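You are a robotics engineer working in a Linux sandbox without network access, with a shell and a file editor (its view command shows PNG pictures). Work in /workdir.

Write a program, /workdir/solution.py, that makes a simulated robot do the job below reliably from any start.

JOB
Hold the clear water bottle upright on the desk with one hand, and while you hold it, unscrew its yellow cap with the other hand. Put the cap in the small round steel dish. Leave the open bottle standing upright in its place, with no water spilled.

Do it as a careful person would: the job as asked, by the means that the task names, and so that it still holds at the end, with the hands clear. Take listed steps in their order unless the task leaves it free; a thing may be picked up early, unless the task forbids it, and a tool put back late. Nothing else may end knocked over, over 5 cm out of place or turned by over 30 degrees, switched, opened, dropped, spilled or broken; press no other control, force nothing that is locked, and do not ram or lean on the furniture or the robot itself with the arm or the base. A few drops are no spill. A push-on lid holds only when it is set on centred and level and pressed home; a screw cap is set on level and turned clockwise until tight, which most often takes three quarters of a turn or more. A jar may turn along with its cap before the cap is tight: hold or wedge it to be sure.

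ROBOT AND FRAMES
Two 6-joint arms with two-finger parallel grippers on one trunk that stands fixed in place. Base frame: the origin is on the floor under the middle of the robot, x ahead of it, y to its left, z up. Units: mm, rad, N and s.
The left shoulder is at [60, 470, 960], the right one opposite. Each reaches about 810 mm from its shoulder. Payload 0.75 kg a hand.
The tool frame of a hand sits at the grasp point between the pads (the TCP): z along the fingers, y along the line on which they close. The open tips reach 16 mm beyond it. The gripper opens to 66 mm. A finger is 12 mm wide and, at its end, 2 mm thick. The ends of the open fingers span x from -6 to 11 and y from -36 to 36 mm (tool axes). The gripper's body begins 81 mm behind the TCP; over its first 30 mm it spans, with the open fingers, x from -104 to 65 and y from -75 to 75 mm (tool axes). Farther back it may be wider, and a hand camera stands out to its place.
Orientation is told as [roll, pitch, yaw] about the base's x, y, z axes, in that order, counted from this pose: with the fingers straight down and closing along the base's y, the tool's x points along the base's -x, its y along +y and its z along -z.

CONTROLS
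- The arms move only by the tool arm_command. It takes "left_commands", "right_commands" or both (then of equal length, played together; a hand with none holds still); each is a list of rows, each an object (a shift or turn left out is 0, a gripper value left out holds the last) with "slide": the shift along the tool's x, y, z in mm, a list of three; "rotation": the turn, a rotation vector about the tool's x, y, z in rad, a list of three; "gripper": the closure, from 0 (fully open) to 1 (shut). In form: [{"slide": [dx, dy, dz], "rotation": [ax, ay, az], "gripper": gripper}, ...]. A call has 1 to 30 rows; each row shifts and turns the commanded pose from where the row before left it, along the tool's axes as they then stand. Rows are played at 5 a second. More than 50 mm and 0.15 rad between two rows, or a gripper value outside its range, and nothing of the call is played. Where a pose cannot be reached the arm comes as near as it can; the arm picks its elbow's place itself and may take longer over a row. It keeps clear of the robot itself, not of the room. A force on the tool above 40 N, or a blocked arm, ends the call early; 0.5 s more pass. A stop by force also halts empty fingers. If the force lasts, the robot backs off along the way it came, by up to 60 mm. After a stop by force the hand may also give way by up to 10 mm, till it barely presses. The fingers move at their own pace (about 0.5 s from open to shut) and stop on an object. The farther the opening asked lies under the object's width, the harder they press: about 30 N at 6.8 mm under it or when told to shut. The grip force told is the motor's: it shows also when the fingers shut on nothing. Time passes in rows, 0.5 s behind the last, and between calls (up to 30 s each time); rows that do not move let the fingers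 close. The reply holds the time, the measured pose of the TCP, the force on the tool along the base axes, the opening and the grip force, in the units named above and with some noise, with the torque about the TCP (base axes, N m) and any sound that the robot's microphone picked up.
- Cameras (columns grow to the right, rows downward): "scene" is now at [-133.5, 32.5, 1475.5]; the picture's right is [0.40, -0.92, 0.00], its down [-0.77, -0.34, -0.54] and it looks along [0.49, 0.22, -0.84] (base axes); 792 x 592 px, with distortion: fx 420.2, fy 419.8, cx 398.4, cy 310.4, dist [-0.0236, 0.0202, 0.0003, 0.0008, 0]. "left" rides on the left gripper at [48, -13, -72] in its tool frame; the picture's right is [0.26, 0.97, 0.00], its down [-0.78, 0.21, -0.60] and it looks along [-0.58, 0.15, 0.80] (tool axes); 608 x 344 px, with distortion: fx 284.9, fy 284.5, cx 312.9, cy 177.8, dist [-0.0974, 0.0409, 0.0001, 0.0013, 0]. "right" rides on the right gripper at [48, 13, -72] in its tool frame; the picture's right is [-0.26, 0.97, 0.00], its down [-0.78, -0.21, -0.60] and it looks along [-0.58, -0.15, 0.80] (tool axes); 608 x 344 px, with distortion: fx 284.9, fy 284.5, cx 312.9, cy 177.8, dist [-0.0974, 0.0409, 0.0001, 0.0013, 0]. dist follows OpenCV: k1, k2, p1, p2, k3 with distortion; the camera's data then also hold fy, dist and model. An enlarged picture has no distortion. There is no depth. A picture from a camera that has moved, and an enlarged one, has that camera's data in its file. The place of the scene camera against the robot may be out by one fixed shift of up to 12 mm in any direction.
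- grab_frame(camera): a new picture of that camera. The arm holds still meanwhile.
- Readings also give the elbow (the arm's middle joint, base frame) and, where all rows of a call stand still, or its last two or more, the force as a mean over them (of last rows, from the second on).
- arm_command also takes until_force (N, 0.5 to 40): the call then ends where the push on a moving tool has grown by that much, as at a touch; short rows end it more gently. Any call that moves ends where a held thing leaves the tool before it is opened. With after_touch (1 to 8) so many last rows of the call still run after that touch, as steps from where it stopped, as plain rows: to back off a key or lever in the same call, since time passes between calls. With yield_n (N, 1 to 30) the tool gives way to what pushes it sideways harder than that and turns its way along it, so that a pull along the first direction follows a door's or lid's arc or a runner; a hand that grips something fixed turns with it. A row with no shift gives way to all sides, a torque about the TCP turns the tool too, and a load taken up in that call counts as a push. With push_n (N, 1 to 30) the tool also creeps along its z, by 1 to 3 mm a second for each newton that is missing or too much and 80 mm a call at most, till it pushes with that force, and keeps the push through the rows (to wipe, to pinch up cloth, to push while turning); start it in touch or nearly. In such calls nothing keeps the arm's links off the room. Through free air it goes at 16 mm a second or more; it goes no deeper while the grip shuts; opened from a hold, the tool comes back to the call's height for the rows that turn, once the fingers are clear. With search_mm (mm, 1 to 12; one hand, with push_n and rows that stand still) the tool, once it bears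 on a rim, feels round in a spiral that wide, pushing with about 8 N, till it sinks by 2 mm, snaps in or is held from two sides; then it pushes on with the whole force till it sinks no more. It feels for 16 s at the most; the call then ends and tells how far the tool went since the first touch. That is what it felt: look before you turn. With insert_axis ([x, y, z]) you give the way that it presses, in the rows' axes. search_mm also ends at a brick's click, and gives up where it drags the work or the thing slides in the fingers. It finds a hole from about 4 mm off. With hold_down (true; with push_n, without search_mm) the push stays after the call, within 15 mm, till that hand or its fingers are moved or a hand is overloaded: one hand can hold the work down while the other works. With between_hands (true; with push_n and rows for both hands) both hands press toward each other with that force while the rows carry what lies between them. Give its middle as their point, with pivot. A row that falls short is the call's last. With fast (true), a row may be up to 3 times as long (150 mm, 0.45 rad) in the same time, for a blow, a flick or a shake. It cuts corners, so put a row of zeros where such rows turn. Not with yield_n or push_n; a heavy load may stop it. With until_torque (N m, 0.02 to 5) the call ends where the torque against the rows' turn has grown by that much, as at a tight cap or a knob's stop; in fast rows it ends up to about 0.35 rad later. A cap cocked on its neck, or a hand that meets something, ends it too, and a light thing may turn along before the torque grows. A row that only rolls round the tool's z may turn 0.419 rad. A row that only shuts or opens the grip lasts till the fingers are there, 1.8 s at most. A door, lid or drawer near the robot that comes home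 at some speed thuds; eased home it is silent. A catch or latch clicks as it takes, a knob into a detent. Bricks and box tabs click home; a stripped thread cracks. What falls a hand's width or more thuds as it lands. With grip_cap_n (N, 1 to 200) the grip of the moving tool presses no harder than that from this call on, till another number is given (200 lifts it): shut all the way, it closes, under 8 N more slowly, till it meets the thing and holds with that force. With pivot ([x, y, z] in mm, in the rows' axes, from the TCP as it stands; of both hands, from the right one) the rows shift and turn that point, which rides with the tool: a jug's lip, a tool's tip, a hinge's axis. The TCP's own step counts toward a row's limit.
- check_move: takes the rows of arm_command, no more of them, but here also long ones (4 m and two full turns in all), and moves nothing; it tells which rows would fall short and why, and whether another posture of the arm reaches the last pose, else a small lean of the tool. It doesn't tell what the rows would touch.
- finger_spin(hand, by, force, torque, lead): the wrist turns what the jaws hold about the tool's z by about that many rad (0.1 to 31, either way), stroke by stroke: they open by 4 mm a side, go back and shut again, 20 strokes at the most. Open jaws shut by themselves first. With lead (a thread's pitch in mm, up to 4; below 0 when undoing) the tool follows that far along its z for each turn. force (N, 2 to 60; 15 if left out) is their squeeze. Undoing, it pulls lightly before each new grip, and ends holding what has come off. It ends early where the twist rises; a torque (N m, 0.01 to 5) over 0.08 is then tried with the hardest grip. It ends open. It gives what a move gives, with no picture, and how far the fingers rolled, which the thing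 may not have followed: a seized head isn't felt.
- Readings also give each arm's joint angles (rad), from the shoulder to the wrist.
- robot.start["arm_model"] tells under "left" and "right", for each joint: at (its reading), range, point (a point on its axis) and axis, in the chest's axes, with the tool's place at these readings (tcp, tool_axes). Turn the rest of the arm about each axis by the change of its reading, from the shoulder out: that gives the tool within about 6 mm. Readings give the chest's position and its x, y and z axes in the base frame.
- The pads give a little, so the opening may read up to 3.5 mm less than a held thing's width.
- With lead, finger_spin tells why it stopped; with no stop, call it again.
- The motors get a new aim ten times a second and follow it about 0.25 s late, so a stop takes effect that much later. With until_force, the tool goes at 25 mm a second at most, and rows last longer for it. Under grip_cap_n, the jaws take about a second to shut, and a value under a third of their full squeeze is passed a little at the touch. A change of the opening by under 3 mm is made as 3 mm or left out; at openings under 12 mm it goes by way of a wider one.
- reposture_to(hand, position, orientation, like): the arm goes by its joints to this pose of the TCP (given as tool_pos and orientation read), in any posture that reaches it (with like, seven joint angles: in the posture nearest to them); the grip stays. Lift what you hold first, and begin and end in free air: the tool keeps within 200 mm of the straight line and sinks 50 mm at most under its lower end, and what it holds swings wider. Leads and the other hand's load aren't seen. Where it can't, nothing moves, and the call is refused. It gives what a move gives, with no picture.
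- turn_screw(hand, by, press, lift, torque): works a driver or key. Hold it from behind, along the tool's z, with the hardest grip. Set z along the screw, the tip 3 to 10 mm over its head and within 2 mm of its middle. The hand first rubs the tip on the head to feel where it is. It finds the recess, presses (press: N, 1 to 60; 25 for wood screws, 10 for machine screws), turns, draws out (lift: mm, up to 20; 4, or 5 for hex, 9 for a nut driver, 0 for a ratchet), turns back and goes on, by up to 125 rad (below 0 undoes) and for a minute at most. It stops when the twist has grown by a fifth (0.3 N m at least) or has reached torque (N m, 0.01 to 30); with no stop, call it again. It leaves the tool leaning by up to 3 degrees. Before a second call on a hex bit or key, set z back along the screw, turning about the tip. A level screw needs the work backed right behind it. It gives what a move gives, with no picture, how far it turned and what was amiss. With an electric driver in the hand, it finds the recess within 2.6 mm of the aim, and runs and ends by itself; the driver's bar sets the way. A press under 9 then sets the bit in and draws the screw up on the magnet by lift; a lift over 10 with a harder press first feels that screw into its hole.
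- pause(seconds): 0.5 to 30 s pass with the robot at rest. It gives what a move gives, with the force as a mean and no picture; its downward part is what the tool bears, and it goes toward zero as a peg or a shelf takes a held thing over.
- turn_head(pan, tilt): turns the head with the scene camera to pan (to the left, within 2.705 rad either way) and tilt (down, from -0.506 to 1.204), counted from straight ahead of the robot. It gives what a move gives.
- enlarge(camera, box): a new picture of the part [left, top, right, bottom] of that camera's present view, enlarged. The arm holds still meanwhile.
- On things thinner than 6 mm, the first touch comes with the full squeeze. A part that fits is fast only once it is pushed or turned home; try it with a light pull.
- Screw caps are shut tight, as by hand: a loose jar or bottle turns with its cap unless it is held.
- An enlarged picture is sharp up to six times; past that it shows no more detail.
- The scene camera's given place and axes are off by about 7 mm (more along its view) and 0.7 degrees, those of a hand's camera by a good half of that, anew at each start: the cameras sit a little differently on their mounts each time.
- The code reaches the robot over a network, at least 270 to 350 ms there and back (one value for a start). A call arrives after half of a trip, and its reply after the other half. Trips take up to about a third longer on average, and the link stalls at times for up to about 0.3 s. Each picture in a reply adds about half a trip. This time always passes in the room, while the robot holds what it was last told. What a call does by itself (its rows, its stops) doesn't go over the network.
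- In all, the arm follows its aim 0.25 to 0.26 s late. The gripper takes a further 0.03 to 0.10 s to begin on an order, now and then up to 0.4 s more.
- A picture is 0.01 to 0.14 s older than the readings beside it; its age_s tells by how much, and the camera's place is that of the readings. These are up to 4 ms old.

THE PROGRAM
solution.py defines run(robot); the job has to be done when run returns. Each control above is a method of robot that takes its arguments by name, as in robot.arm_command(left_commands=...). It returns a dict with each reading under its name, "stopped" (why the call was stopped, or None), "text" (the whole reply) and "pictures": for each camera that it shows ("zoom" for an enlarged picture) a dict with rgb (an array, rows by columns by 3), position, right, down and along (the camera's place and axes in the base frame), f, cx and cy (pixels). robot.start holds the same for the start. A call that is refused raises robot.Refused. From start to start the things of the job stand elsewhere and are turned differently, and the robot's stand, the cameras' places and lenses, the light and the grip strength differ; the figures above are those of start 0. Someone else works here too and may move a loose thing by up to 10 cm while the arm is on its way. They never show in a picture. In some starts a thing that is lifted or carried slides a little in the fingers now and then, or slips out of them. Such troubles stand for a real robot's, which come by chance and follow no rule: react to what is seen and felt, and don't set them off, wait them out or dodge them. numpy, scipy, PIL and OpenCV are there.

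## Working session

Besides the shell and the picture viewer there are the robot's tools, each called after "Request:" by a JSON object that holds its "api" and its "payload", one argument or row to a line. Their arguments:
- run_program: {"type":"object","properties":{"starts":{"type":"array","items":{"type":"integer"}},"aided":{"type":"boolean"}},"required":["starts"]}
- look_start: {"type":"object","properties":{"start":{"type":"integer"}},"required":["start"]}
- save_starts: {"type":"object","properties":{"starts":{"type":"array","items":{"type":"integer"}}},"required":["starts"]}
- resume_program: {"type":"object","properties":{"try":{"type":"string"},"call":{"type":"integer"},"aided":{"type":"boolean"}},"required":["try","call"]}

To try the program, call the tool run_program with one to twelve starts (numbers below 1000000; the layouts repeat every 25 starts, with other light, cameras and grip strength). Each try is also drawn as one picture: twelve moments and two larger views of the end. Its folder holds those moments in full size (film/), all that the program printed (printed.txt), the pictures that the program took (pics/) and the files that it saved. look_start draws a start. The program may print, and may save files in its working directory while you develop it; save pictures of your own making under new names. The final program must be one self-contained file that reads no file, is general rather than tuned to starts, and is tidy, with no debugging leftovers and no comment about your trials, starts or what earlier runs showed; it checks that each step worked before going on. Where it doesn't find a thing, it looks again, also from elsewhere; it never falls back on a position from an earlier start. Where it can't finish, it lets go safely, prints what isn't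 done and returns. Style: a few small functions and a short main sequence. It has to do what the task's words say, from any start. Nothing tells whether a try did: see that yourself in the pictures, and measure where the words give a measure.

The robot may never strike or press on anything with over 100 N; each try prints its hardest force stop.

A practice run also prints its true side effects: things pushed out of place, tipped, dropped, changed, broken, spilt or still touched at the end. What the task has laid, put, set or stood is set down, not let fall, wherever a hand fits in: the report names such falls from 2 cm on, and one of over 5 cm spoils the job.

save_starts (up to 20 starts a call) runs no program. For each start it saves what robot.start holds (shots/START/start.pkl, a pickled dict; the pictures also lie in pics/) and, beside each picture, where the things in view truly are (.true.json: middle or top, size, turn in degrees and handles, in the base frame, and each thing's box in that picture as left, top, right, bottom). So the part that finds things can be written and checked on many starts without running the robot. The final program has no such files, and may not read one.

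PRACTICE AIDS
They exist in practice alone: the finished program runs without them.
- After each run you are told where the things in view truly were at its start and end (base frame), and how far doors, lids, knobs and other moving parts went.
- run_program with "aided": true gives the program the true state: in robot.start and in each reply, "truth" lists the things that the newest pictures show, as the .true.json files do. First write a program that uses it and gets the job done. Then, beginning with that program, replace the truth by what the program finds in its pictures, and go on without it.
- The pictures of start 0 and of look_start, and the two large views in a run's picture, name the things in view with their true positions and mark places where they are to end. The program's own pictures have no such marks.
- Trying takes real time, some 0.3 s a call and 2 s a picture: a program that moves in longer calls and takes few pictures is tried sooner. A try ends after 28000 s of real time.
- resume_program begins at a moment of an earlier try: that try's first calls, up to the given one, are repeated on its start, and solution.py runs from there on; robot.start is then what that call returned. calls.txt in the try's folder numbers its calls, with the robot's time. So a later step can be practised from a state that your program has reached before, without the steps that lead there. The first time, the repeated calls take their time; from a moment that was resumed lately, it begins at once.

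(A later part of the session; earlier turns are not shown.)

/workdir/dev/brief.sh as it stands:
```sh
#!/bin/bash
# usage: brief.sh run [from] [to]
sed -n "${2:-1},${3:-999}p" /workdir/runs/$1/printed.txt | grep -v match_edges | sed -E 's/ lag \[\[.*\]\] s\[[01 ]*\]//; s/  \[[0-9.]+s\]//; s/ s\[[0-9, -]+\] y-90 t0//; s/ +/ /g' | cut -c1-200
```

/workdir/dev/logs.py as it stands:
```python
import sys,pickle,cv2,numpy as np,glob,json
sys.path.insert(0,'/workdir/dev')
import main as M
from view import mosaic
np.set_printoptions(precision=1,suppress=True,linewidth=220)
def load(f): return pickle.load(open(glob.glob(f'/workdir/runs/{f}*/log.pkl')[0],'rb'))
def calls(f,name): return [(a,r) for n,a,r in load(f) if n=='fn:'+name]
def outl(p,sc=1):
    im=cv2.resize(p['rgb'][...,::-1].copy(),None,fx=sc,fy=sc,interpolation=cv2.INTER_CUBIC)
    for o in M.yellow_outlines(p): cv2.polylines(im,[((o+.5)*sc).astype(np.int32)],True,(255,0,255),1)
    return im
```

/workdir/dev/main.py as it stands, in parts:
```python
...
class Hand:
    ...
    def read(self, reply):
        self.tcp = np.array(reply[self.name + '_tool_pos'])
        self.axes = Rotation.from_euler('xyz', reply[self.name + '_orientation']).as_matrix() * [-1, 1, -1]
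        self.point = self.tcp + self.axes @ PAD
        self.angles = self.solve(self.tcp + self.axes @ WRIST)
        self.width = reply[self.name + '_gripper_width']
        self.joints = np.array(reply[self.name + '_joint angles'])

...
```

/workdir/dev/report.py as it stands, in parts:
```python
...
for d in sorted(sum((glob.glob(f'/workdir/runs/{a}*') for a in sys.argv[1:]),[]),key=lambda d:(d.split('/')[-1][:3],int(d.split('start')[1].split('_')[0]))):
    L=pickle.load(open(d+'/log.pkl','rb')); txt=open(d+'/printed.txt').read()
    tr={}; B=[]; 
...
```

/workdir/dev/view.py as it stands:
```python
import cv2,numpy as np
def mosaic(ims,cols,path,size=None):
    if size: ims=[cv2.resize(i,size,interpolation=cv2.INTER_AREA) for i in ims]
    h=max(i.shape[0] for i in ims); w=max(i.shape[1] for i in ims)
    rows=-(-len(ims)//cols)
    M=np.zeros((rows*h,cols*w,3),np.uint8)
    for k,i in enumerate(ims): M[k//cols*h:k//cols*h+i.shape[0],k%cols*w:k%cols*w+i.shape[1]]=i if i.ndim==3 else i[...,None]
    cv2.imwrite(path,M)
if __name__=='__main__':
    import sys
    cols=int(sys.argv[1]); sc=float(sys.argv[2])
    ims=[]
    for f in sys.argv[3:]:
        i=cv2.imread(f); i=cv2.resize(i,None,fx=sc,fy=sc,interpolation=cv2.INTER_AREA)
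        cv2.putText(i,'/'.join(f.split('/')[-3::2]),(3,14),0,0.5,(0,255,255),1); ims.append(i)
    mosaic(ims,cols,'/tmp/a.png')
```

View /tmp/a.png

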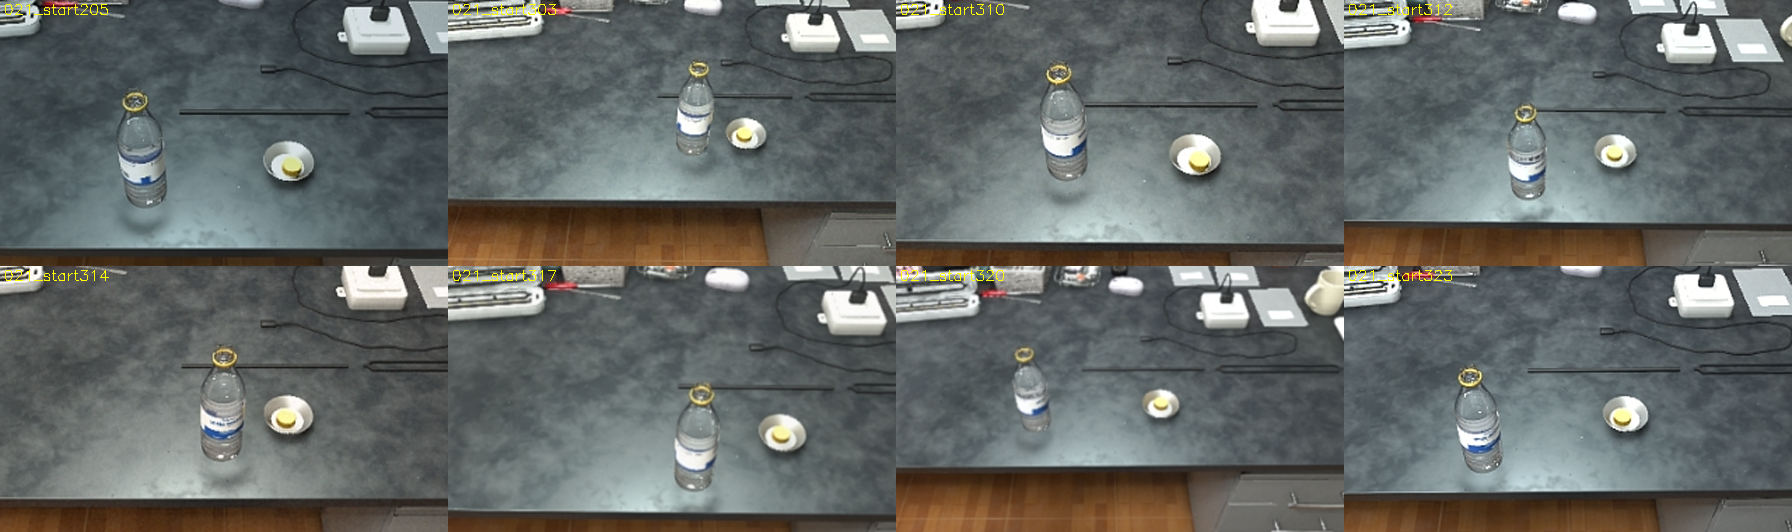

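```bash
cd /workdir && dev/brief.sh 021_start320 | grep -A22 "lay_down" | cut -c1-150
```

```text
 lay_down -> [440.9 0. 751.7]
#93 t=176 l move [ 373.6 56.6 1090. ] rot(z=-8,t=17) err [-1. -1.5 1.9] F[-13.0, 21.8, -13.3] Tz -0.03 w40.8
#94 t=178 l swing [ 290. 400. 1130.] rot(z=-17,t=0) err [ 4.6 -1.8 -5.1] F[10.0, -4.0, 8.3] Tz 0.07 w40.8
#95 right grip (52,) {} -> w=51.8 F=0.0 at [ 292. -399.5 1124.9]
#96 t=183 r move [ 339.2 -216.1 1077.5] rot(z=42,t=0) err [-1.9 -2.1 1.5] F[-10.9, -10.2, -7.1] Tz -0.04 w51.8
#97 t=185 r move [ 386.3 -32.7 1030. ] rot(z=22,t=11) err [ 0.7 2.1 -0.2] F[-14.8, -22.0, -11.9] Tz 0.07 w51.8
#98 t=188 r move [396.1 -18.4 864.3] rot(z=22,t=11) err [-0.6 0.6 0.9] F[2.7, 2.5, 5.8] Tz 0.0 w51.8
#99 PIC right w[492, 140, 857] y-17 t0 l[451, 14, 756] y-40 t0
 find_loose_cap -> [450.4 24.1 761.6]
 pick_up -> None
#100 t=192 r move [ 364.6 -63.1 1090. ] rot(z=22,t=11) err [-0.5 -0.5 0.8] F[-13.9, -20.3, -15.4] Tz 0.04 w51.8
#101 t=194 r swing [ 290. -400. 1130.] rot(z=17,t=0) err [ 4.5 1.6 -4.9] F[10.9, 4.7, 8.0] Tz -0.06 w51.8
#103 PIC scene w[492, 140, 857] y-17 t0
 spot_ring -> [463.1 141.2 950. ]
 find_dish -> None
 is_in_dish -> False
 spot_loose_cap -> ([464.6 14.4 758. ], False)
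#104 right grip (52,) {} -> w=51.8 F=0.0 at [ 293.5 -399.4 1124.9]
#105 t=200 r move [ 346.6 -205.2 1077.5] rot(z=43,t=0) err [ 1. -1.3 0.8] F[-11.1, -11.2, -8.7] Tz -0.05 w51.8
#106 t=203 r move [ 399.7 -11.1 1030. ] rot(z=21,t=23) err [-2.3 2.5 -0.9] F[-11.6, -20.9, -9.1] Tz 0.06 w51.8
#107 t=206 r move [399.7 -11.1 858.8] rot(z=21,t=23) err [-0.8 -2.7 -0.9] F[1.7, 3.3, 6.1] Tz -0.12 w51.8
#108 PIC right w[492, 140, 857] y-17 t0 l[451, 14, 756] y-40 t0
 find_loose_cap -> [447.7 26.2 761.6]
```

Request:
{"api": "run_program", "payload": {
  "starts": [7300,15826,48152,90428,123454,260080,377706,405932,518883,640009,777735,999986]
}}

```text
start 7300: the program ran to its end; ended at 159 s after 90 calls; force stops 0; side effects: none; picture: runs/022_start7300/film.png
truly, at the start (base frame, mm): water bottle middle [367.0, 83.0, 856.0], turned 75.0 degrees; lid middle [367.0, 83.0, 960.0], turned 75.0 degrees; steel screw dish middle [480.0, -180.0, 760.0], turned -90.0 degrees
truly, at the end (base frame, mm): water bottle middle [369.0, 83.0, 856.0], turned 76.0 degrees
truly, parts that move: new sealing strip length turns from 0 (shut) to 50 (open) degrees: -0 at the start, -0 to -0 on the way, -0 at the end; new sealing strip length turns from 0 (shut) to 50 (open) degrees: -0 at the start, -0 to -0 on the way, -0 at the end; new sealing strip length turns from 0 (shut) to 50 (open) degrees: 0 at the start, 0 to 0 on the way, 0 at the end; new sealing strip length turns from 0 (shut) to 50 (open) degrees: 0 at the start, 0 to 0 on the way, 0 at the end; new sealing strip length turns from 0 (shut) to 50 (open) degrees: -0 at the start, -0 to -0 on the way, -0 at the end; new sealing strip length turns from 0 (shut) to 50 (open) degrees: -0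 at the start, -0 to -0 on the way, -0 at the end

start 15826: the program ran to its end; ended at 161 s after 95 calls; force stops 0; side effects: none; picture: runs/022_start15826/film.png
truly, at the start (base frame, mm): water bottle middle [448.0, 3.0, 856.0], turned -51.0 degrees; lid middle [448.0, 3.0, 960.0], turned -51.0 degrees; steel screw dish middle [480.0, -180.0, 760.0], turned -90.0 degrees; new sealing strip length middle [600.0, -108.0, 753.0], turned to 0.0 degrees (shut 0.0, open 50.0); new sealing strip length middle [600.0, -66.0, 753.0], turned to -0.0 degrees (shut 0.0, open 50.0); new sealing strip middle [600.0, -150.0, 754.0], turned -90.0 degrees
truly, at the end (base frame, mm): water bottle middle [446.0, 3.0, 856.0], turned -51.0 degrees
truly, parts that move: new sealing strip length turns from 0 (shut) to 50 (open) degrees: 0 at the start, 0 to 0 on the way, 0 at the end; new sealing strip length turns from 0 (shut) to 50 (open) degrees: -0 at the start, -0 to -0 on the way, -0 at the end; new sealing strip length turns from 0 (shut) to 50 (open) degrees: -0 at the start, -0 to -0 on the way, -0 at the end; new sealing strip length turns from 0 (shut) to 50 (open) degrees: 0 at the start, 0 to 0 on the way, 0 at the end; new sealing strip length turns from 0 (shut) to 50 (open) degrees: -0 at the start, -0 to -0 on the way, -0 at the end; new sealing strip length turns from 0 (shut) to 50 (open) degrees: -0 at the start, -0 to -0 on the way, -0 at the end; grey mouse front side button slides from 0 (shut) to 1 (open) mm: -0 at the start, -0 to -0 on the way, -0 at the end

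start 48152: the program ran to its end; ended at 204 s after 104 calls; force stops 0; side effects: none; picture: runs/022_start48152/film.png
truly, at the start (base frame, mm): water bottle middle [419.0, 162.0, 856.0], turned 106.0 degrees; lid middle [419.0, 162.0, 960.0], turned 106.0 degrees; steel screw dish middle [530.0, -130.0, 760.0], turned -90.0 degrees
truly, at the end (base frame, mm): water bottle middle [421.0, 163.0, 856.0], turned 105.0 degrees
truly, parts that move: new sealing strip length turns from 0 (shut) to 50 (open) degrees: -0 at the start, -0 to -0 on the way, -0 at the end; new sealing strip length turns from 0 (shut) to 50 (open) degrees: -0 at the start, -0 to -0 on the way, -0 at the end; new sealing strip length turns from 0 (shut) to 50 (open) degrees: 0 at the start, 0 to 0 on the way, 0 at the end; new sealing strip length turns from 0 (shut) to 50 (open) degrees: 0 at the start, 0 to 0 on the way, 0 at the end; new sealing strip length turns from 0 (shut) to 50 (open) degrees: -0 at the start, -0 to -0 on the way, -0 at the end; new sealing strip length turns from 0 (shut) to 50 (open) degrees: -0 at the start, -0 to -0 on the way, -0 at the end; new sealing strip length turns from 0 (shut) to 50 (open) degrees: -0 at the start, -0 to -0 on the way, -0 at the end

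start 90428: the program ran to its end; ended at 159 s after 88 calls; force stops 0; side effects: none; picture: runs/022_start90428/film.png
truly, at the start (base frame, mm): water bottle middle [513.0, -73.0, 856.0], turned 25.0 degrees; lid middle [513.0, -73.0, 960.0], turned 25.0 degrees; steel screw dish middle [530.0, -180.0, 760.0], turned -90.0 degrees
truly, at the end (base frame, mm): water bottle middle [512.0, -73.0, 856.0], turned 25.0 degrees
truly, parts that move: new sealing strip length turns from 0 (shut) to 50 (open) degrees: -0 at the start, -0 to -0 on the way, -0 at the end; new sealing strip length turns from 0 (shut) to 50 (open) degrees: -0 at the start, -0 to -0 on the way, -0 at the end; new sealing strip length turns from 0 (shut) to 50 (open) degrees: 0 at the start, 0 to 0 on the way, 0 at the end; new sealing strip length turns from 0 (shut) to 50 (open) degrees: 0 at the start, 0 to 0 on the way, 0 at the end; new sealing strip length turns from 0 (shut) to 50 (open) degrees: -0 at the start, -0 to -0 on the way, -0 at the end; new sealing strip length turns from 0 (shut) to 50 (open) degrees: -0 at the start, -0 to -0 on the way, -0 at the end

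start 123454: the program ran to its end; ended at 159 s after 87 calls; force stops 0; side effects: none; picture: runs/022_start123454/film.png
truly, at the start (base frame, mm): water bottle middle [375.0, -209.0, 856.0], turned 167.0 degrees; lid middle [375.0, -209.0, 960.0], turned 167.0 degrees
truly, at the end (base frame, mm): water bottle middle [373.0, -212.0, 856.0], turned 166.0 degrees; lid middle [474.0, -224.0, 760.0], turned -40.0 degrees
truly, parts that move: new sealing strip length turns from 0 (shut) to 50 (open) degrees: 0 at the start, 0 to 0 on the way, 0 at the end; new sealing strip length turns from 0 (shut) to 50 (open) degrees: -0 at the start, -0 to -0 on the way, -0 at the end; new sealing strip length turns from 0 (shut) to 50 (open) degrees: -0 at the start, -0 to -0 on the way, -0 at the end; new sealing strip length turns from 0 (shut) to 50 (open) degrees: 0 at the start, 0 to 0 on the way, 0 at the end; new sealing strip length turns from 0 (shut) to 50 (open) degrees: -0 at the start, -0 to -0 on the way, -0 at the end; new sealing strip length turns from 0 (shut) to 50 (open) degrees: -0 at the start, -0 to -0 on the way, -0 at the end; grey mouse left button slides from 0 (shut) to 1 (open) mm: -0 at the start, -0 to -0 on the way, -0 at the end

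start 260080: the program ran to its end; ended at 168 s after 100 calls; force stops 0; side effects: none; picture: runs/022_start260080/film.png
truly, at the start (base frame, mm): water bottle middle [429.0, 93.0, 856.0], turned 100.0 degrees; lid middle [429.0, 93.0, 960.0], turned 100.0 degrees; steel screw dish middle [480.0, -130.0, 760.0], turned -90.0 degrees; new sealing strip length middle [600.0, -58.0, 753.0], turned to 0.0 degrees (shut 0.0, open 50.0); new sealing strip length middle [600.0, -16.0, 753.0], turned to -0.0 degrees (shut 0.0, open 50.0); new sealing strip middle [600.0, -100.0, 754.0], turned -90.0 degrees
truly, at the end (base frame, mm): water bottle middle [435.0, 93.0, 856.0], turned 101.0 degrees
truly, parts that move: new sealing strip length turns from 0 (shut) to 50 (open) degrees: 0 at the start, 0 to 0 on the way, 0 at the end; new sealing strip length turns from 0 (shut) to 50 (open) degrees: -0 at the start, -0 to -0 on the way, -0 at the end; new sealing strip length turns from 0 (shut) to 50 (open) degrees: -0 at the start, -0 to -0 on the way, -0 at the end; new sealing strip length turns from 0 (shut) to 50 (open) degrees: 0 at the start, 0 to 0 on the way, 0 at the end; new sealing strip length turns from 0 (shut) to 50 (open) degrees: -0 at the start, -0 to -0 on the way, -0 at the end; new sealing strip length turns from 0 (shut) to 50 (open) degrees: -0 at the start, -0 to -0 on the way, -0 at the end

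start 377706: the program ran to its end; ended at 147 s after 77 calls; force stops 0; side effects: none; picture: runs/022_start377706/film.png
truly, at the start (base frame, mm): water bottle middle [421.0, -90.0, 856.0], turned 168.0 degrees; lid middle [421.0, -90.0, 960.0], turned 168.0 degrees; steel screw dish middle [530.0, -180.0, 760.0], turned -90.0 degrees; new sealing strip length middle [650.0, -276.0, 753.0], turned to -0.0 degrees (shut 0.0, open 50.0); new sealing strip length middle [650.0, -234.0, 753.0], turned to -0.0 degrees (shut 0.0, open 50.0); new sealing strip length middle [650.0, -192.0, 753.0], turned to 0.0 degrees (shut 0.0, open 50.0)
truly, at the end (base frame, mm): water bottle middle [424.0, -91.0, 856.0], turned 168.0 degrees
truly, parts that move: new sealing strip length turns from 0 (shut) to 50 (open) degrees: -0 at the start, -0 to -0 on the way, -0 at the end; new sealing strip length turns from 0 (shut) to 50 (open) degrees: -0 at the start, -0 to -0 on the way, -0 at the end; new sealing strip length turns from 0 (shut) to 50 (open) degrees: 0 at the start, 0 to 0 on the way, 0 at the end; new sealing strip length turns from 0 (shut) to 50 (open) degrees: -0 at the start, -0 to -0 on the way, -0 at the end; new sealing strip length turns from 0 (shut) to 50 (open) degrees: -0 at the start, -0 to -0 on the way, -0 at the end; new sealing strip length turns from 0 (shut) to 50 (open) degrees: 0 at the start, 0 to 0 on the way, 0 at the end

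start 405932: the program ran to its end; ended at 165 s after 97 calls; force stops 0; side effects: none; picture: runs/022_start405932/film.png
truly, at the start (base frame, mm): water bottle middle [478.0, -46.0, 856.0], turned -101.0 degrees; lid middle [478.0, -46.0, 960.0], turned -101.0 degrees; steel screw dish middle [480.0, -180.0, 760.0], turned -90.0 degrees
truly, at the end (base frame, mm): water bottle middle [478.0, -46.0, 856.0], turned -99.0 degrees
truly, parts that move: new sealing strip length turns from 0 (shut) to 50 (open) degrees: -0 at the start, -0 to -0 on the way, -0 at the end; new sealing strip length turns from 0 (shut) to 50 (open) degrees: -0 at the start, -0 to -0 on the way, -0 at the end; new sealing strip length turns from 0 (shut) to 50 (open) degrees: -0 at the start, -0 to -0 on the way, -0 at the end; new sealing strip length turns from 0 (shut) to 50 (open) degrees: 0 at the start, 0 to 0 on the way, 0 at the end; new sealing strip length turns from 0 (shut) to 50 (open) degrees: 0 at the start, 0 to 0 on the way, 0 at the end; new sealing strip length turns from 0 (shut) to 50 (open) degrees: -0 at the start, -0 to -0 on the way, -0 at the end; new sealing strip length turns from 0 (shut) to 50 (open) degrees: -0 at the start, -0 to -0 on the way, -0 at the end

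start 518883: the program ran to its end; ended at 152 s after 78 calls; force stops 0; side effects: none; picture: runs/022_start518883/film.png
truly, at the start (base frame, mm): water bottle middle [361.0, -73.0, 856.0], turned 119.0 degrees; lid middle [361.0, -73.0, 960.0], turned 119.0 degrees; steel screw dish middle [480.0, -180.0, 760.0], turned -90.0 degrees; new sealing strip length middle [600.0, -192.0, 753.0], turned to 0.0 degrees (shut 0.0, open 50.0); new sealing strip middle [600.0, -150.0, 754.0], turned -90.0 degrees; new sealing strip length middle [600.0, -234.0, 753.0], turned to -0.0 degrees (shut 0.0, open 50.0); new sealing strip length middle [600.0, -108.0, 753.0], turned to 0.0 degrees (shut 0.0, open 50.0); new sealing strip length middle [600.0, -276.0, 753.0], turned to -0.0 degrees (shut 0.0, open 50.0); new sealing strip length middle [600.0, -66.0, 753.0], turned to -0.0 degrees (shut 0.0, open 50.0); new sealing strip length middle [600.0, -24.0, 753.0], turned to -0.0 degrees (shut 0.0, open 50.0)
truly, at the end (base frame, mm): water bottle middle [360.0, -71.0, 857.0], turned 120.0 degrees
truly, parts that move: new sealing strip length turns from 0 (shut) to 50 (open) degrees: 0 at the start, 0 to 0 on the way, 0 at the end; new sealing strip length turns from 0 (shut) to 50 (open) degrees: -0 at the start, -0 to -0 on the way, -0 at the end; new sealing strip length turns from 0 (shut) to 50 (open) degrees: 0 at the start, 0 to 0 on the way, 0 at the end; new sealing strip length turns from 0 (shut) to 50 (open) degrees: -0 at the start, -0 to -0 on the way, -0 at the end; new sealing strip length turns from 0 (shut) to 50 (open) degrees: -0 at the start, -0 to -0 on the way, -0 at the end; new sealing strip length turns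 from 0 (shut) to 50 (open) degrees: -0 at the start, -0 to -0 on the way, -0 at the end

start 640009: the program ran to its end; ended at 200 s after 103 calls; force stops 0; side effects: none; picture: runs/022_start640009/film.png
truly, at the start (base frame, mm): water bottle middle [474.0, 197.0, 856.0], turned 173.0 degrees; lid middle [474.0, 197.0, 960.0], turned 173.0 degrees; new foam gasket middle [602.0, -430.0, 753.0], turned -90.0 degrees; new sealing strip length middle [600.0, -226.0, 753.0], turned to -0.0 degrees (shut 0.0, open 50.0); kitchen scale tare button middle [584.0, -755.0, 769.0], slid to -0.0 (shut 0.0, open 2.0); steel screw dish middle [480.0, -130.0, 760.0], turned -90.0 degrees
truly, at the end (base frame, mm): water bottle middle [474.0, 196.0, 856.0], turned 174.0 degrees
truly, parts that move: new sealing strip length turns from 0 (shut) to 50 (open) degrees: -0 at the start, -0 to -0 on the way, -0 at the end; kitchen scale tare button slides from 0 (shut) to 2 (open) mm: -0 at the start, -0 to -0 on the way, -0 at the end; new sealing strip length turns from 0 (shut) to 50 (open) degrees: -0 at the start, -0 to -0 on the way, -0 at the end; new sealing strip length turns from 0 (shut) to 50 (open) degrees: -0 at the start, -0 to -0 on the way, -0 at the end; new sealing strip length turns from 0 (shut) to 50 (open) degrees: 0 at the start, 0 to 0 on the way, 0 at the end; new sealing strip length turns from 0 (shut) to 50 (open) degrees: 0 at the start, 0 to 0 on the way, 0 at the end; new sealing strip length turns from 0 (shut) to 50 (open) degrees: -0 at the start, -0 to -0 on the way, -0 at the end; new sealing strip length turns from 0 (shut) to 50 (open) degrees: -0 at the start, -0 to -0 on the way, -0 at the end

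start 777735: the program ran to its end; ended at 161 s after 85 calls; force stops 0; side effects: none; picture: runs/022_start777735/film.png
truly, at the start (base frame, mm): water bottle middle [467.0, 70.0, 856.0], turned 1.0 degrees; lid middle [467.0, 70.0, 960.0], turned 1.0 degrees; steel screw dish middle [480.0, -130.0, 760.0], turned -90.0 degrees; new sealing strip length middle [600.0, -58.0, 753.0], turned to 0.0 degrees (shut 0.0, open 50.0); new sealing strip length middle [600.0, -16.0, 753.0], turned to -0.0 degrees (shut 0.0, open 50.0); new sealing strip middle [600.0, -100.0, 754.0], turned -90.0 degrees
truly, at the end (base frame, mm): water bottle middle [468.0, 69.0, 856.0], turned 2.0 degrees
truly, parts that move: new sealing strip length turns from 0 (shut) to 50 (open) degrees: 0 at the start, 0 to 0 on the way, 0 at the end; new sealing strip length turns from 0 (shut) to 50 (open) degrees: -0 at the start, -0 to -0 on the way, -0 at the end; new sealing strip length turns from 0 (shut) to 50 (open) degrees: -0 at the start, -0 to -0 on the way, -0 at the end; new sealing strip length turns from 0 (shut) to 50 (open) degrees: 0 at the start, 0 to 0 on the way, 0 at the end; new sealing strip length turns from 0 (shut) to 50 (open) degrees: -0 at the start, -0 to -0 on the way, -0 at the end; new sealing strip length turns from 0 (shut) to 50 (open) degrees: -0 at the start, -0 to -0 on the way, -0 at the end

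start 999986: the program ran to its end; ended at 173 s after 99 calls; force stops 0; side effects: none; picture: runs/022_start999986/film.png
truly, at the start (base frame, mm): water bottle middle [485.0, -81.0, 856.0], turned -130.0 degrees; lid middle [485.0, -81.0, 960.0], turned -130.0 degrees; steel screw dish middle [530.0, -230.0, 760.0], turned -90.0 degrees
truly, at the end (base frame, mm): water bottle middle [485.0, -82.0, 856.0], turned -131.0 degrees
truly, parts that move: new sealing strip length turns from 0 (shut) to 50 (open) degrees: -0 at the start, -0 to -0 on the way, -0 at the end; new sealing strip length turns from 0 (shut) to 50 (open) degrees: -0 at the start, -0 to -0 on the way, -0 at the end; new sealing strip length turns from 0 (shut) to 50 (open) degrees: 0 at the start, 0 to 0 on the way, 0 at the end; new sealing strip length turns from 0 (shut) to 50 (open) degrees: 0 at the start, 0 to 0 on the way, 0 at the end; new sealing strip length turns from 0 (shut) to 50 (open) degrees: -0 at the start, -0 to -0 on the way, -0 at the end; new sealing strip length turns from 0 (shut) to 50 (open) degrees: -0 at the start, -0 to -0 on the way, -0 at the end; grey mouse rear side button slides from 0 (shut) to 1 (open) mm: -0 at the start, -0 to -0 on the way, -0 at the end
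```

```bash
cd /workdir && cat > dev/ends.py <<'E'
from logs import *
import os
ims=[]
for d in sorted(glob.glob(f'/workdir/runs/{sys.argv[1]}*'),key=lambda d:int(d.split('start')[1])):
    t=open(d+'/printed.txt').read().strip()
    calls=open(d+'/calls.txt').read()
    print(os.path.basename(d),repr(t[:300]),'thud' in calls)
    sc=cv2.imread(sorted(glob.glob(d+'/pics/*scene.png'))[-1])
    im=cv2.resize(sc[215:405,250:570],None,fx=1.4,fy=1.4,interpolation=cv2.INTER_CUBIC); cv2.putText(im,os.path.basename(d),(3,14),0,.5,(0,255,255),1); ims.append(im)
mosaic(ims,4,'/tmp/a.png')
E
dev/py dev/ends.py 022; tail -5 runs/022_start7300/calls.txt | cut -c1-200
```

```text
022_start7300 '' False
022_start15826 '' False
022_start48152 '' False
022_start90428 '' False
022_start123454 '' False
022_start260080 '' False
022_start377706 '' False
022_start405932 '' False
022_start518883 '' False
022_start640009 '' False
022_start777735 '' False
022_start999986 '' False
86 150.6 s arm_command
87 152.6 s arm_command
88 156.9 s reposture_to
89 158.3 s turn_head
90 158.6 s grab_frame
```

View /tmp/a.png

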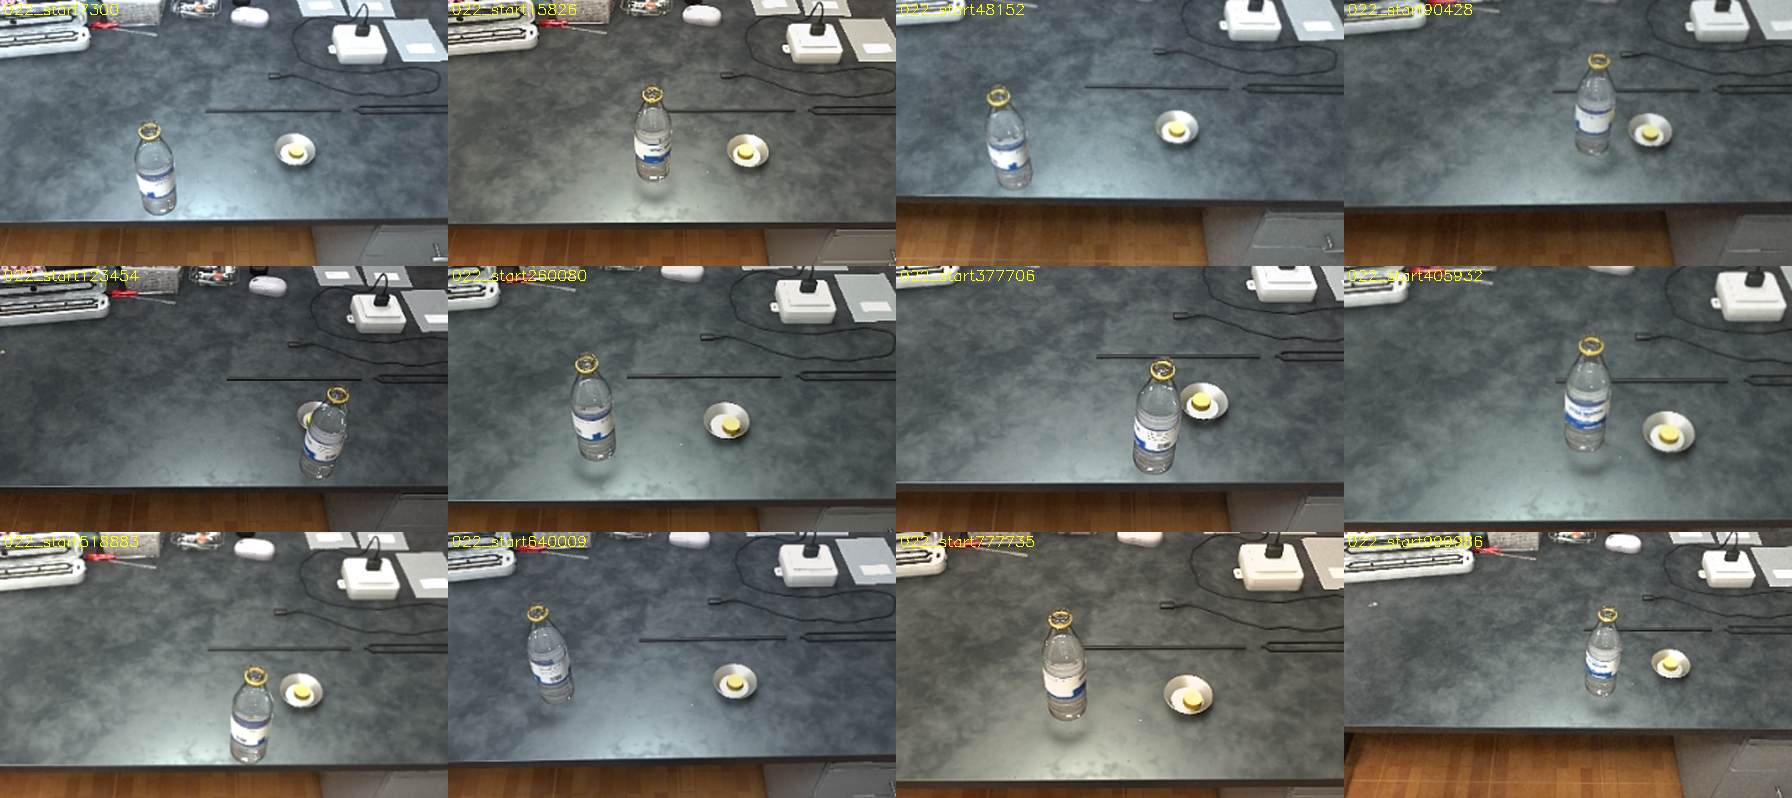

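Request:
{"api": "run_program", "payload": {
  "starts": [5512,31413,72214,150065,238841,333317,420018,561244,604020,710046,852372,900123]
}}

```text
start 5512: the program ran to its end; ended at 149 s after 86 calls; force stops 0; side effects: none; picture: runs/023_start5512/film.png
truly, at the start (base frame, mm): water bottle middle [403.0, 34.0, 856.0], turned -17.0 degrees; lid middle [403.0, 34.0, 960.0], turned -17.0 degrees; steel screw dish middle [480.0, -130.0, 760.0], turned -90.0 degrees
truly, at the end (base frame, mm): water bottle middle [405.0, 34.0, 856.0], turned -16.0 degrees
truly, parts that move: new sealing strip length turns from 0 (shut) to 50 (open) degrees: -0 at the start, -0 to -0 on the way, -0 at the end; new sealing strip length turns from 0 (shut) to 50 (open) degrees: -0 at the start, -0 to -0 on the way, -0 at the end; new sealing strip length turns from 0 (shut) to 50 (open) degrees: 0 at the start, 0 to 0 on the way, 0 at the end; new sealing strip length turns from 0 (shut) to 50 (open) degrees: 0 at the start, 0 to 0 on the way, 0 at the end; new sealing strip length turns from 0 (shut) to 50 (open) degrees: -0 at the start, -0 to -0 on the way, -0 at the end; new sealing strip length turns from 0 (shut) to 50 (open) degrees: -0 at the start, -0 to -0 on the way, -0 at the end

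start 31413: the program ran to its end; ended at 206 s after 105 calls; force stops 0; side effects: none; picture: runs/023_start31413/film.png
truly, at the start (base frame, mm): water bottle middle [372.0, 138.0, 856.0], turned -162.0 degrees; lid middle [372.0, 138.0, 960.0], turned -162.0 degrees; new foam gasket middle [602.0, -480.0, 753.0], turned -90.0 degrees; new sealing strip length middle [600.0, -276.0, 753.0], turned to -0.0 degrees (shut 0.0, open 50.0); steel screw dish middle [480.0, -180.0, 760.0], turned -90.0 degrees; new sealing strip length middle [600.0, -234.0, 753.0], turned to -0.0 degrees (shut 0.0, open 50.0); new sealing strip length middle [600.0, -192.0, 753.0], turned to 0.0 degrees (shut 0.0, open 50.0)
truly, at the end (base frame, mm): water bottle middle [370.0, 139.0, 856.0], turned -159.0 degrees
truly, parts that move: new sealing strip length turns from 0 (shut) to 50 (open) degrees: -0 at the start, -0 to -0 on the way, -0 at the end; new sealing strip length turns from 0 (shut) to 50 (open) degrees: -0 at the start, -0 to -0 on the way, -0 at the end; new sealing strip length turns from 0 (shut) to 50 (open) degrees: 0 at the start, 0 to 0 on the way, 0 at the end; new sealing strip length turns from 0 (shut) to 50 (open) degrees: -0 at the start, -0 to -0 on the way, -0 at the end; new sealing strip length turns from 0 (shut) to 50 (open) degrees: -0 at the start, -0 to -0 on the way, -0 at the end; new sealing strip length turns from 0 (shut) to 50 (open) degrees: 0 at the start, 0 to 0 on the way, 0 at the end; new sealing strip length turns from 0 (shut) to 50 (open) degrees: -0 at the start, -0 to -0 on the way, -0 at the end

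start 72214: the program ran to its end; ended at 153 s after 84 calls; force stops 0; side effects: none; picture: runs/023_start72214/film.png
truly, at the start (base frame, mm): water bottle middle [424.0, -19.0, 856.0], turned -76.0 degrees; lid middle [424.0, -19.0, 960.0], turned -76.0 degrees; steel screw dish middle [480.0, -130.0, 760.0], turned -90.0 degrees; new sealing strip length middle [600.0, -184.0, 753.0], turned to -0.0 degrees (shut 0.0, open 50.0); new sealing strip length middle [600.0, -142.0, 753.0], turned to 0.0 degrees (shut 0.0, open 50.0); new sealing strip length middle [600.0, -226.0, 753.0], turned to -0.0 degrees (shut 0.0, open 50.0); new sealing strip middle [600.0, -100.0, 754.0], turned -90.0 degrees; new sealing strip length middle [600.0, -58.0, 753.0], turned to 0.0 degrees (shut 0.0, open 50.0)
truly, at the end (base frame, mm): water bottle middle [425.0, -20.0, 856.0], turned -76.0 degrees
truly, parts that move: new sealing strip length turns from 0 (shut) to 50 (open) degrees: -0 at the start, -0 to -0 on the way, -0 at the end; new sealing strip length turns from 0 (shut) to 50 (open) degrees: 0 at the start, 0 to 0 on the way, 0 at the end; new sealing strip length turns from 0 (shut) to 50 (open) degrees: -0 at the start, -0 to -0 on the way, -0 at the end; new sealing strip length turns from 0 (shut) to 50 (open) degrees: 0 at the start, 0 to 0 on the way, 0 at the end; new sealing strip length turns from 0 (shut) to 50 (open) degrees: -0 at the start, -0 to -0 on the way, -0 at the end; new sealing strip length turns from 0 (shut) to 50 (open) degrees: -0 at the start, -0 to -0 on the way, -0 at the end

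start 150065: the program ran to its end; ended at 158 s after 87 calls; force stops 0; side effects: none; picture: runs/023_start150065/film.png
truly, at the start (base frame, mm): water bottle middle [438.0, -77.0, 856.0], turned 79.0 degrees; lid middle [438.0, -77.0, 960.0], turned 79.0 degrees; steel screw dish middle [480.0, -180.0, 760.0], turned -90.0 degrees; new sealing strip length middle [600.0, -234.0, 753.0], turned to -0.0 degrees (shut 0.0, open 50.0); new sealing strip length middle [600.0, -192.0, 753.0], turned to 0.0 degrees (shut 0.0, open 50.0); new sealing strip length middle [600.0, -276.0, 753.0], turned to -0.0 degrees (shut 0.0, open 50.0); new sealing strip middle [600.0, -150.0, 754.0], turned -90.0 degrees; new sealing strip length middle [600.0, -108.0, 753.0], turned to 0.0 degrees (shut 0.0, open 50.0); new sealing strip length middle [600.0, -66.0, 753.0], turned to -0.0 degrees (shut 0.0, open 50.0)
truly, at the end (base frame, mm): water bottle middle [441.0, -77.0, 856.0], turned 79.0 degrees
truly, parts that move: new sealing strip length turns from 0 (shut) to 50 (open) degrees: -0 at the start, -0 to -0 on the way, -0 at the end; new sealing strip length turns from 0 (shut) to 50 (open) degrees: 0 at the start, 0 to 0 on the way, 0 at the end; new sealing strip length turns from 0 (shut) to 50 (open) degrees: -0 at the start, -0 to -0 on the way, -0 at the end; new sealing strip length turns from 0 (shut) to 50 (open) degrees: 0 at the start, 0 to 0 on the way, 0 at the end; new sealing strip length turns from 0 (shut) to 50 (open) degrees: -0 at the start, -0 to -0 on the way, -0 at the end; new sealing strip length turns from 0 (shut) to 50 (open) degrees: -0 at the start, -0 to -0 on the way, -0 at the end

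start 238841: the program ran to its end; ended at 165 s after 88 calls; force stops 0; side effects: none; picture: runs/023_start238841/film.png
truly, at the start (base frame, mm): water bottle middle [397.0, -2.0, 856.0], turned 14.0 degrees; lid middle [397.0, -2.0, 960.0], turned 14.0 degrees; steel screw dish middle [480.0, -180.0, 760.0], turned -90.0 degrees
truly, at the end (base frame, mm): water bottle middle [399.0, -4.0, 856.0], turned 14.0 degrees
truly, parts that move: new sealing strip length turns from 0 (shut) to 50 (open) degrees: -0 at the start, -0 to -0 on the way, -0 at the end; new sealing strip length turns from 0 (shut) to 50 (open) degrees: -0 at the start, -0 to -0 on the way, -0 at the end; new sealing strip length turns from 0 (shut) to 50 (open) degrees: 0 at the start, 0 to 0 on the way, 0 at the end; new sealing strip length turns from 0 (shut) to 50 (open) degrees: 0 at the start, 0 to 0 on the way, 0 at the end; new sealing strip length turns from 0 (shut) to 50 (open) degrees: -0 at the start, -0 to -0 on the way, -0 at the end; new sealing strip length turns from 0 (shut) to 50 (open) degrees: -0 at the start, -0 to -0 on the way, -0 at the end

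start 333317: the program ran to its end; ended at 149 s after 79 calls; force stops 0; side effects: none; picture: runs/023_start333317/film.png
truly, at the start (base frame, mm): water bottle middle [395.0, -73.0, 856.0], turned 3.0 degrees; lid middle [395.0, -73.0, 960.0], turned 3.0 degrees; steel screw dish middle [480.0, -230.0, 760.0], turned -90.0 degrees; new sealing strip length middle [600.0, -326.0, 753.0], turned to -0.0 degrees (shut 0.0, open 50.0); new sealing strip length middle [600.0, -284.0, 753.0], turned to -0.0 degrees (shut 0.0, open 50.0); new sealing strip length middle [600.0, -242.0, 753.0], turned to 0.0 degrees (shut 0.0, open 50.0); new sealing strip middle [600.0, -200.0, 754.0], turned -90.0 degrees; new sealing strip length middle [600.0, -158.0, 753.0], turned to 0.0 degrees (shut 0.0, open 50.0); new sealing strip length middle [600.0, -116.0, 753.0], turned to -0.0 degrees (shut 0.0, open 50.0); new foam gasket middle [602.0, -530.0, 753.0], turned -90.0 degrees; new sealing strip length middle [600.0, -74.0, 753.0], turned to -0.0 degrees (shut 0.0, open 50.0)
truly, at the end (base frame, mm): water bottle middle [396.0, -75.0, 856.0], turned 3.0 degrees; lid middle [481.0, -229.0, 760.0], turned -125.0 degrees
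truly, parts that move: new sealing strip length turns from 0 (shut) to 50 (open) degrees: -0 at the start, -0 to -0 on the way, -0 at the end; new sealing strip length turns from 0 (shut) to 50 (open) degrees: -0 at the start, -0 to -0 on the way, -0 at the end; new sealing strip length turns from 0 (shut) to 50 (open) degrees: 0 at the start, 0 to 0 on the way, 0 at the end; new sealing strip length turns from 0 (shut) to 50 (open) degrees: 0 at the start, 0 to 0 on the way, 0 at the end; new sealing strip length turns from 0 (shut) to 50 (open) degrees: -0 at the start, -0 to -0 on the way, -0 at the end; new sealing strip length turns from 0 (shut) to 50 (open) degrees: -0 at the start, -0 to -0 on the way, -0 at the end; grey mouse rear side button slides from 0 (shut) to 1 (open) mm: -0 at the start, -0 to -0 on the way, -0 at the end

start 420018: the program ran to its end; ended at 145 s after 77 calls; force stops 0; side effects: none; picture: runs/023_start420018/film.png
truly, at the start (base frame, mm): water bottle middle [387.0, -72.0, 856.0], turned -176.0 degrees; lid middle [387.0, -72.0, 960.0], turned -176.0 degrees; steel screw dish middle [430.0, -180.0, 760.0], turned -90.0 degrees; new sealing strip length middle [550.0, -276.0, 753.0], turned to -0.0 degrees (shut 0.0, open 50.0); new sealing strip length middle [550.0, -234.0, 753.0], turned to -0.0 degrees (shut 0.0, open 50.0); new sealing strip length middle [550.0, -192.0, 753.0], turned to 0.0 degrees (shut 0.0, open 50.0); new sealing strip middle [550.0, -150.0, 754.0], turned -90.0 degrees; new sealing strip length middle [550.0, -108.0, 753.0], turned to 0.0 degrees (shut 0.0, open 50.0); new sealing strip length middle [550.0, -24.0, 753.0], turned to -0.0 degrees (shut 0.0, open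 50.0); new sealing strip length middle [550.0, -66.0, 753.0], turned to -0.0 degrees (shut 0.0, open 50.0); new foam gasket middle [552.0, -480.0, 753.0], turned -90.0 degrees
truly, at the end (base frame, mm): water bottle middle [383.0, -71.0, 857.0], turned -171.0 degrees
truly, parts that move: new sealing strip length turns from 0 (shut) to 50 (open) degrees: -0 at the start, -0 to -0 on the way, -0 at the end; new sealing strip length turns from 0 (shut) to 50 (open) degrees: -0 at the start, -0 to -0 on the way, -0 at the end; new sealing strip length turns from 0 (shut) to 50 (open) degrees: 0 at the start, 0 to 0 on the way, 0 at the end; new sealing strip length turns from 0 (shut) to 50 (open) degrees: 0 at the start, 0 to 0 on the way, 0 at the end; new sealing strip length turns from 0 (shut) to 50 (open) degrees: -0 at the start, -0 to -0 on the way, -0 at the end; new sealing strip length turns from 0 (shut) to 50 (open) degrees: -0 at the start, -0 to -0 on the way, -0 at the end; new sealing strip length turns from 0 (shut) to 50 (open) degrees: -0 at the start, -0 to -0 on the way, -0 at the end; grey mouse left button slides from 0 (shut) to 1 (open) mm: -0 at the start, -0 to -0 on the way, -0 at the end

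start 561244: the program ran to its end; ended at 151 s after 85 calls; force stops 0; side effects: none; picture: runs/023_start561244/film.png
truly, at the start (base frame, mm): water bottle middle [415.0, 111.0, 856.0], turned -128.0 degrees; lid middle [415.0, 111.0, 960.0], turned -128.0 degrees; steel screw dish middle [480.0, -180.0, 760.0], turned -90.0 degrees; new sealing strip length middle [600.0, -24.0, 753.0], turned to -0.0 degrees (shut 0.0, open 50.0); new sealing strip length middle [600.0, -66.0, 753.0], turned to -0.0 degrees (shut 0.0, open 50.0); new sealing strip length middle [600.0, -108.0, 753.0], turned to 0.0 degrees (shut 0.0, open 50.0)
truly, at the end (base frame, mm): water bottle middle [418.0, 111.0, 856.0], turned -127.0 degrees
truly, parts that move: new sealing strip length turns from 0 (shut) to 50 (open) degrees: -0 at the start, -0 to -0 on the way, -0 at the end; new sealing strip length turns from 0 (shut) to 50 (open) degrees: -0 at the start, -0 to -0 on the way, -0 at the end; new sealing strip length turns from 0 (shut) to 50 (open) degrees: 0 at the start, 0 to 0 on the way, 0 at the end; new sealing strip length turns from 0 (shut) to 50 (open) degrees: -0 at the start, -0 to -0 on the way, -0 at the end; new sealing strip length turns from 0 (shut) to 50 (open) degrees: 0 at the start, 0 to 0 on the way, 0 at the end; new sealing strip length turns from 0 (shut) to 50 (open) degrees: -0 at the start, -0 to -0 on the way, -0 at the end; new sealing strip length turns from 0 (shut) to 50 (open) degrees: -0 at the start, -0 to -0 on the way, -0 at the end

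start 604020: the program ran to its end; ended at 229 s after 126 calls; force stops 0; side effects: none; picture: runs/023_start604020/film.png
truly, at the start (base frame, mm): water bottle middle [492.0, 143.0, 856.0], turned -18.0 degrees; lid middle [492.0, 143.0, 960.0], turned -18.0 degrees; steel screw dish middle [530.0, -130.0, 760.0], turned -90.0 degrees
truly, at the end (base frame, mm): water bottle middle [495.0, 142.0, 856.0], turned -19.0 degrees
truly, parts that move: new sealing strip length turns from 0 (shut) to 50 (open) degrees: -0 at the start, -0 to -0 on the way, -0 at the end; new sealing strip length turns from 0 (shut) to 50 (open) degrees: 0 at the start, 0 to 0 on the way, 0 at the end; new sealing strip length turns from 0 (shut) to 50 (open) degrees: -0 at the start, -0 to -0 on the way, -0 at the end; new sealing strip length turns from 0 (shut) to 50 (open) degrees: 0 at the start, 0 to 0 on the way, 0 at the end; new sealing strip length turns from 0 (shut) to 50 (open) degrees: -0 at the start, -0 to -0 on the way, -0 at the end; new sealing strip length turns from 0 (shut) to 50 (open) degrees: -0 at the start, -0 to -0 on the way, -0 at the end; right release button slides from 0 (shut) to 3 (open) mm: -0 at the start, -0 to -0 on the way, -0 at the end; new sealing strip length turns from 0 (shut) to 50 (open) degrees: -0 at the start, -0 to -0 on the way, -0 at the end

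start 710046: the program ran to its end; ended at 171 s after 98 calls; force stops 0; side effects: none; picture: runs/023_start710046/film.png
truly, at the start (base frame, mm): water bottle middle [519.0, 34.0, 856.0], turned 2.0 degrees; lid middle [519.0, 34.0, 960.0], turned 2.0 degrees; steel screw dish middle [480.0, -180.0, 760.0], turned -90.0 degrees
truly, at the end (base frame, mm): water bottle middle [523.0, 35.0, 856.0], turned 4.0 degrees
truly, parts that move: new sealing strip length turns from 0 (shut) to 50 (open) degrees: -0 at the start, -0 to -0 on the way, -0 at the end; new sealing strip length turns from 0 (shut) to 50 (open) degrees: -0 at the start, -0 to -0 on the way, -0 at the end; new sealing strip length turns from 0 (shut) to 50 (open) degrees: 0 at the start, 0 to 0 on the way, 0 at the end; new sealing strip length turns from 0 (shut) to 50 (open) degrees: 0 at the start, 0 to 0 on the way, 0 at the end; new sealing strip length turns from 0 (shut) to 50 (open) degrees: -0 at the start, -0 to -0 on the way, -0 at the end; rubber sealing strip length turns from 0 (shut) to 50 (open) degrees: -0 at the start, -0 to -0 on the way, -0 at the end; new sealing strip length turns from 0 (shut) to 50 (open) degrees: -0 at the start, -0 to -0 on the way, -0 at the end; grey mouse left button slides from 0 (shut) to 1 (open) mm: -0 at the start, -0 to -0 on the way, -0 at the end

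start 852372: the program ran to its end; ended at 213 s after 112 calls; force stops 0; side effects: none; picture: runs/023_start852372/film.png
truly, at the start (base frame, mm): water bottle middle [561.0, 76.0, 856.0], turned 22.0 degrees; lid middle [561.0, 76.0, 960.0], turned 22.0 degrees; steel screw dish middle [480.0, -180.0, 760.0], turned -90.0 degrees; new sealing strip length middle [600.0, -66.0, 753.0], turned to -0.0 degrees (shut 0.0, open 50.0); new sealing strip length middle [600.0, -24.0, 753.0], turned to -0.0 degrees (shut 0.0, open 50.0)
truly, at the end (base frame, mm): water bottle middle [561.0, 77.0, 856.0], turned 23.0 degrees
truly, parts that move: new sealing strip length turns from 0 (shut) to 50 (open) degrees: -0 at the start, -0 to -0 on the way, -0 at the end; new sealing strip length turns from 0 (shut) to 50 (open) degrees: -0 at the start, -0 to -0 on the way, -0 at the end; new sealing strip length turns from 0 (shut) to 50 (open) degrees: 0 at the start, 0 to 0 on the way, 0 at the end; new sealing strip length turns from 0 (shut) to 50 (open) degrees: 0 at the start, 0 to 0 on the way, 0 at the end; new sealing strip length turns from 0 (shut) to 50 (open) degrees: -0 at the start, -0 to -0 on the way, -0 at the end; new sealing strip length turns from 0 (shut) to 50 (open) degrees: -0 at the start, -0 to -0 on the way, -0 at the end; rubber sealing strip length turns from 0 (shut) to 50 (open) degrees: -0 at the start, -0 to -0 on the way, -0 at the end; right release button slides from 0 (shut) to 3 (open) mm: -0 at the start, -0 to -0 on the way, -0 at the end

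start 900123: the program ran to its end; ended at 164 s after 92 calls; force stops 0; side effects: none; picture: runs/023_start900123/film.png
truly, at the start (base frame, mm): water bottle middle [398.0, 115.0, 856.0], turned -52.0 degrees; lid middle [398.0, 115.0, 960.0], turned -52.0 degrees; steel screw dish middle [480.0, -130.0, 760.0], turned -90.0 degrees; new sealing strip length middle [600.0, -16.0, 753.0], turned to -0.0 degrees (shut 0.0, open 50.0); new sealing strip length middle [600.0, -58.0, 753.0], turned to 0.0 degrees (shut 0.0, open 50.0); new sealing strip length middle [600.0, 26.0, 753.0], turned to -0.0 degrees (shut 0.0, open 50.0); new sealing strip middle [600.0, -100.0, 754.0], turned -90.0 degrees
truly, at the end (base frame, mm): water bottle middle [398.0, 114.0, 856.0], turned -52.0 degrees
truly, parts that move: new sealing strip length turns from 0 (shut) to 50 (open) degrees: -0 at the start, -0 to -0 on the way, -0 at the end; new sealing strip length turns from 0 (shut) to 50 (open) degrees: 0 at the start, 0 to 0 on the way, 0 at the end; new sealing strip length turns from 0 (shut) to 50 (open) degrees: -0 at the start, -0 to -0 on the way, -0 at the end; new sealing strip length turns from 0 (shut) to 50 (open) degrees: 0 at the start, 0 to 0 on the way, 0 at the end; new sealing strip length turns from 0 (shut) to 50 (open) degrees: -0 at the start, -0 to -0 on the way, -0 at the end; new sealing strip length turns from 0 (shut) to 50 (open) degrees: -0 at the start, -0 to -0 on the way, -0 at the end
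```

Request:
{"api": "run_program", "payload": {
  "starts": [468024]
}}

```text
start 468024: the program ran to its end; ended at 177 s after 102 calls; force stops 0; side effects: none; picture: runs/024_start468024/film.png
truly, at the start (base frame, mm): water bottle middle [456.0, 63.0, 856.0], turned 43.0 degrees; lid middle [456.0, 63.0, 960.0], turned 43.0 degrees; steel screw dish middle [480.0, -130.0, 760.0], turned -90.0 degrees; new sealing strip length middle [600.0, -58.0, 753.0], turned to 0.0 degrees (shut 0.0, open 50.0); new sealing strip length middle [600.0, -16.0, 753.0], turned to -0.0 degrees (shut 0.0, open 50.0); new sealing strip middle [600.0, -100.0, 754.0], turned -90.0 degrees
truly, at the end (base frame, mm): water bottle middle [457.0, 63.0, 856.0], turned 45.0 degrees
truly, parts that move: new sealing strip length turns from 0 (shut) to 50 (open) degrees: 0 at the start, 0 to 0 on the way, 0 at the end; new sealing strip length turns from 0 (shut) to 50 (open) degrees: -0 at the start, -0 to -0 on the way, -0 at the end; new sealing strip length turns from 0 (shut) to 50 (open) degrees: -0 at the start, -0 to -0 on the way, -0 at the end; new sealing strip length turns from 0 (shut) to 50 (open) degrees: 0 at the start, 0 to 0 on the way, 0 at the end; new sealing strip length turns from 0 (shut) to 50 (open) degrees: -0 at the start, -0 to -0 on the way, -0 at the end; new sealing strip length turns from 0 (shut) to 50 (open) degrees: -0 at the start, -0 to -0 on the way, -0 at the end
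```

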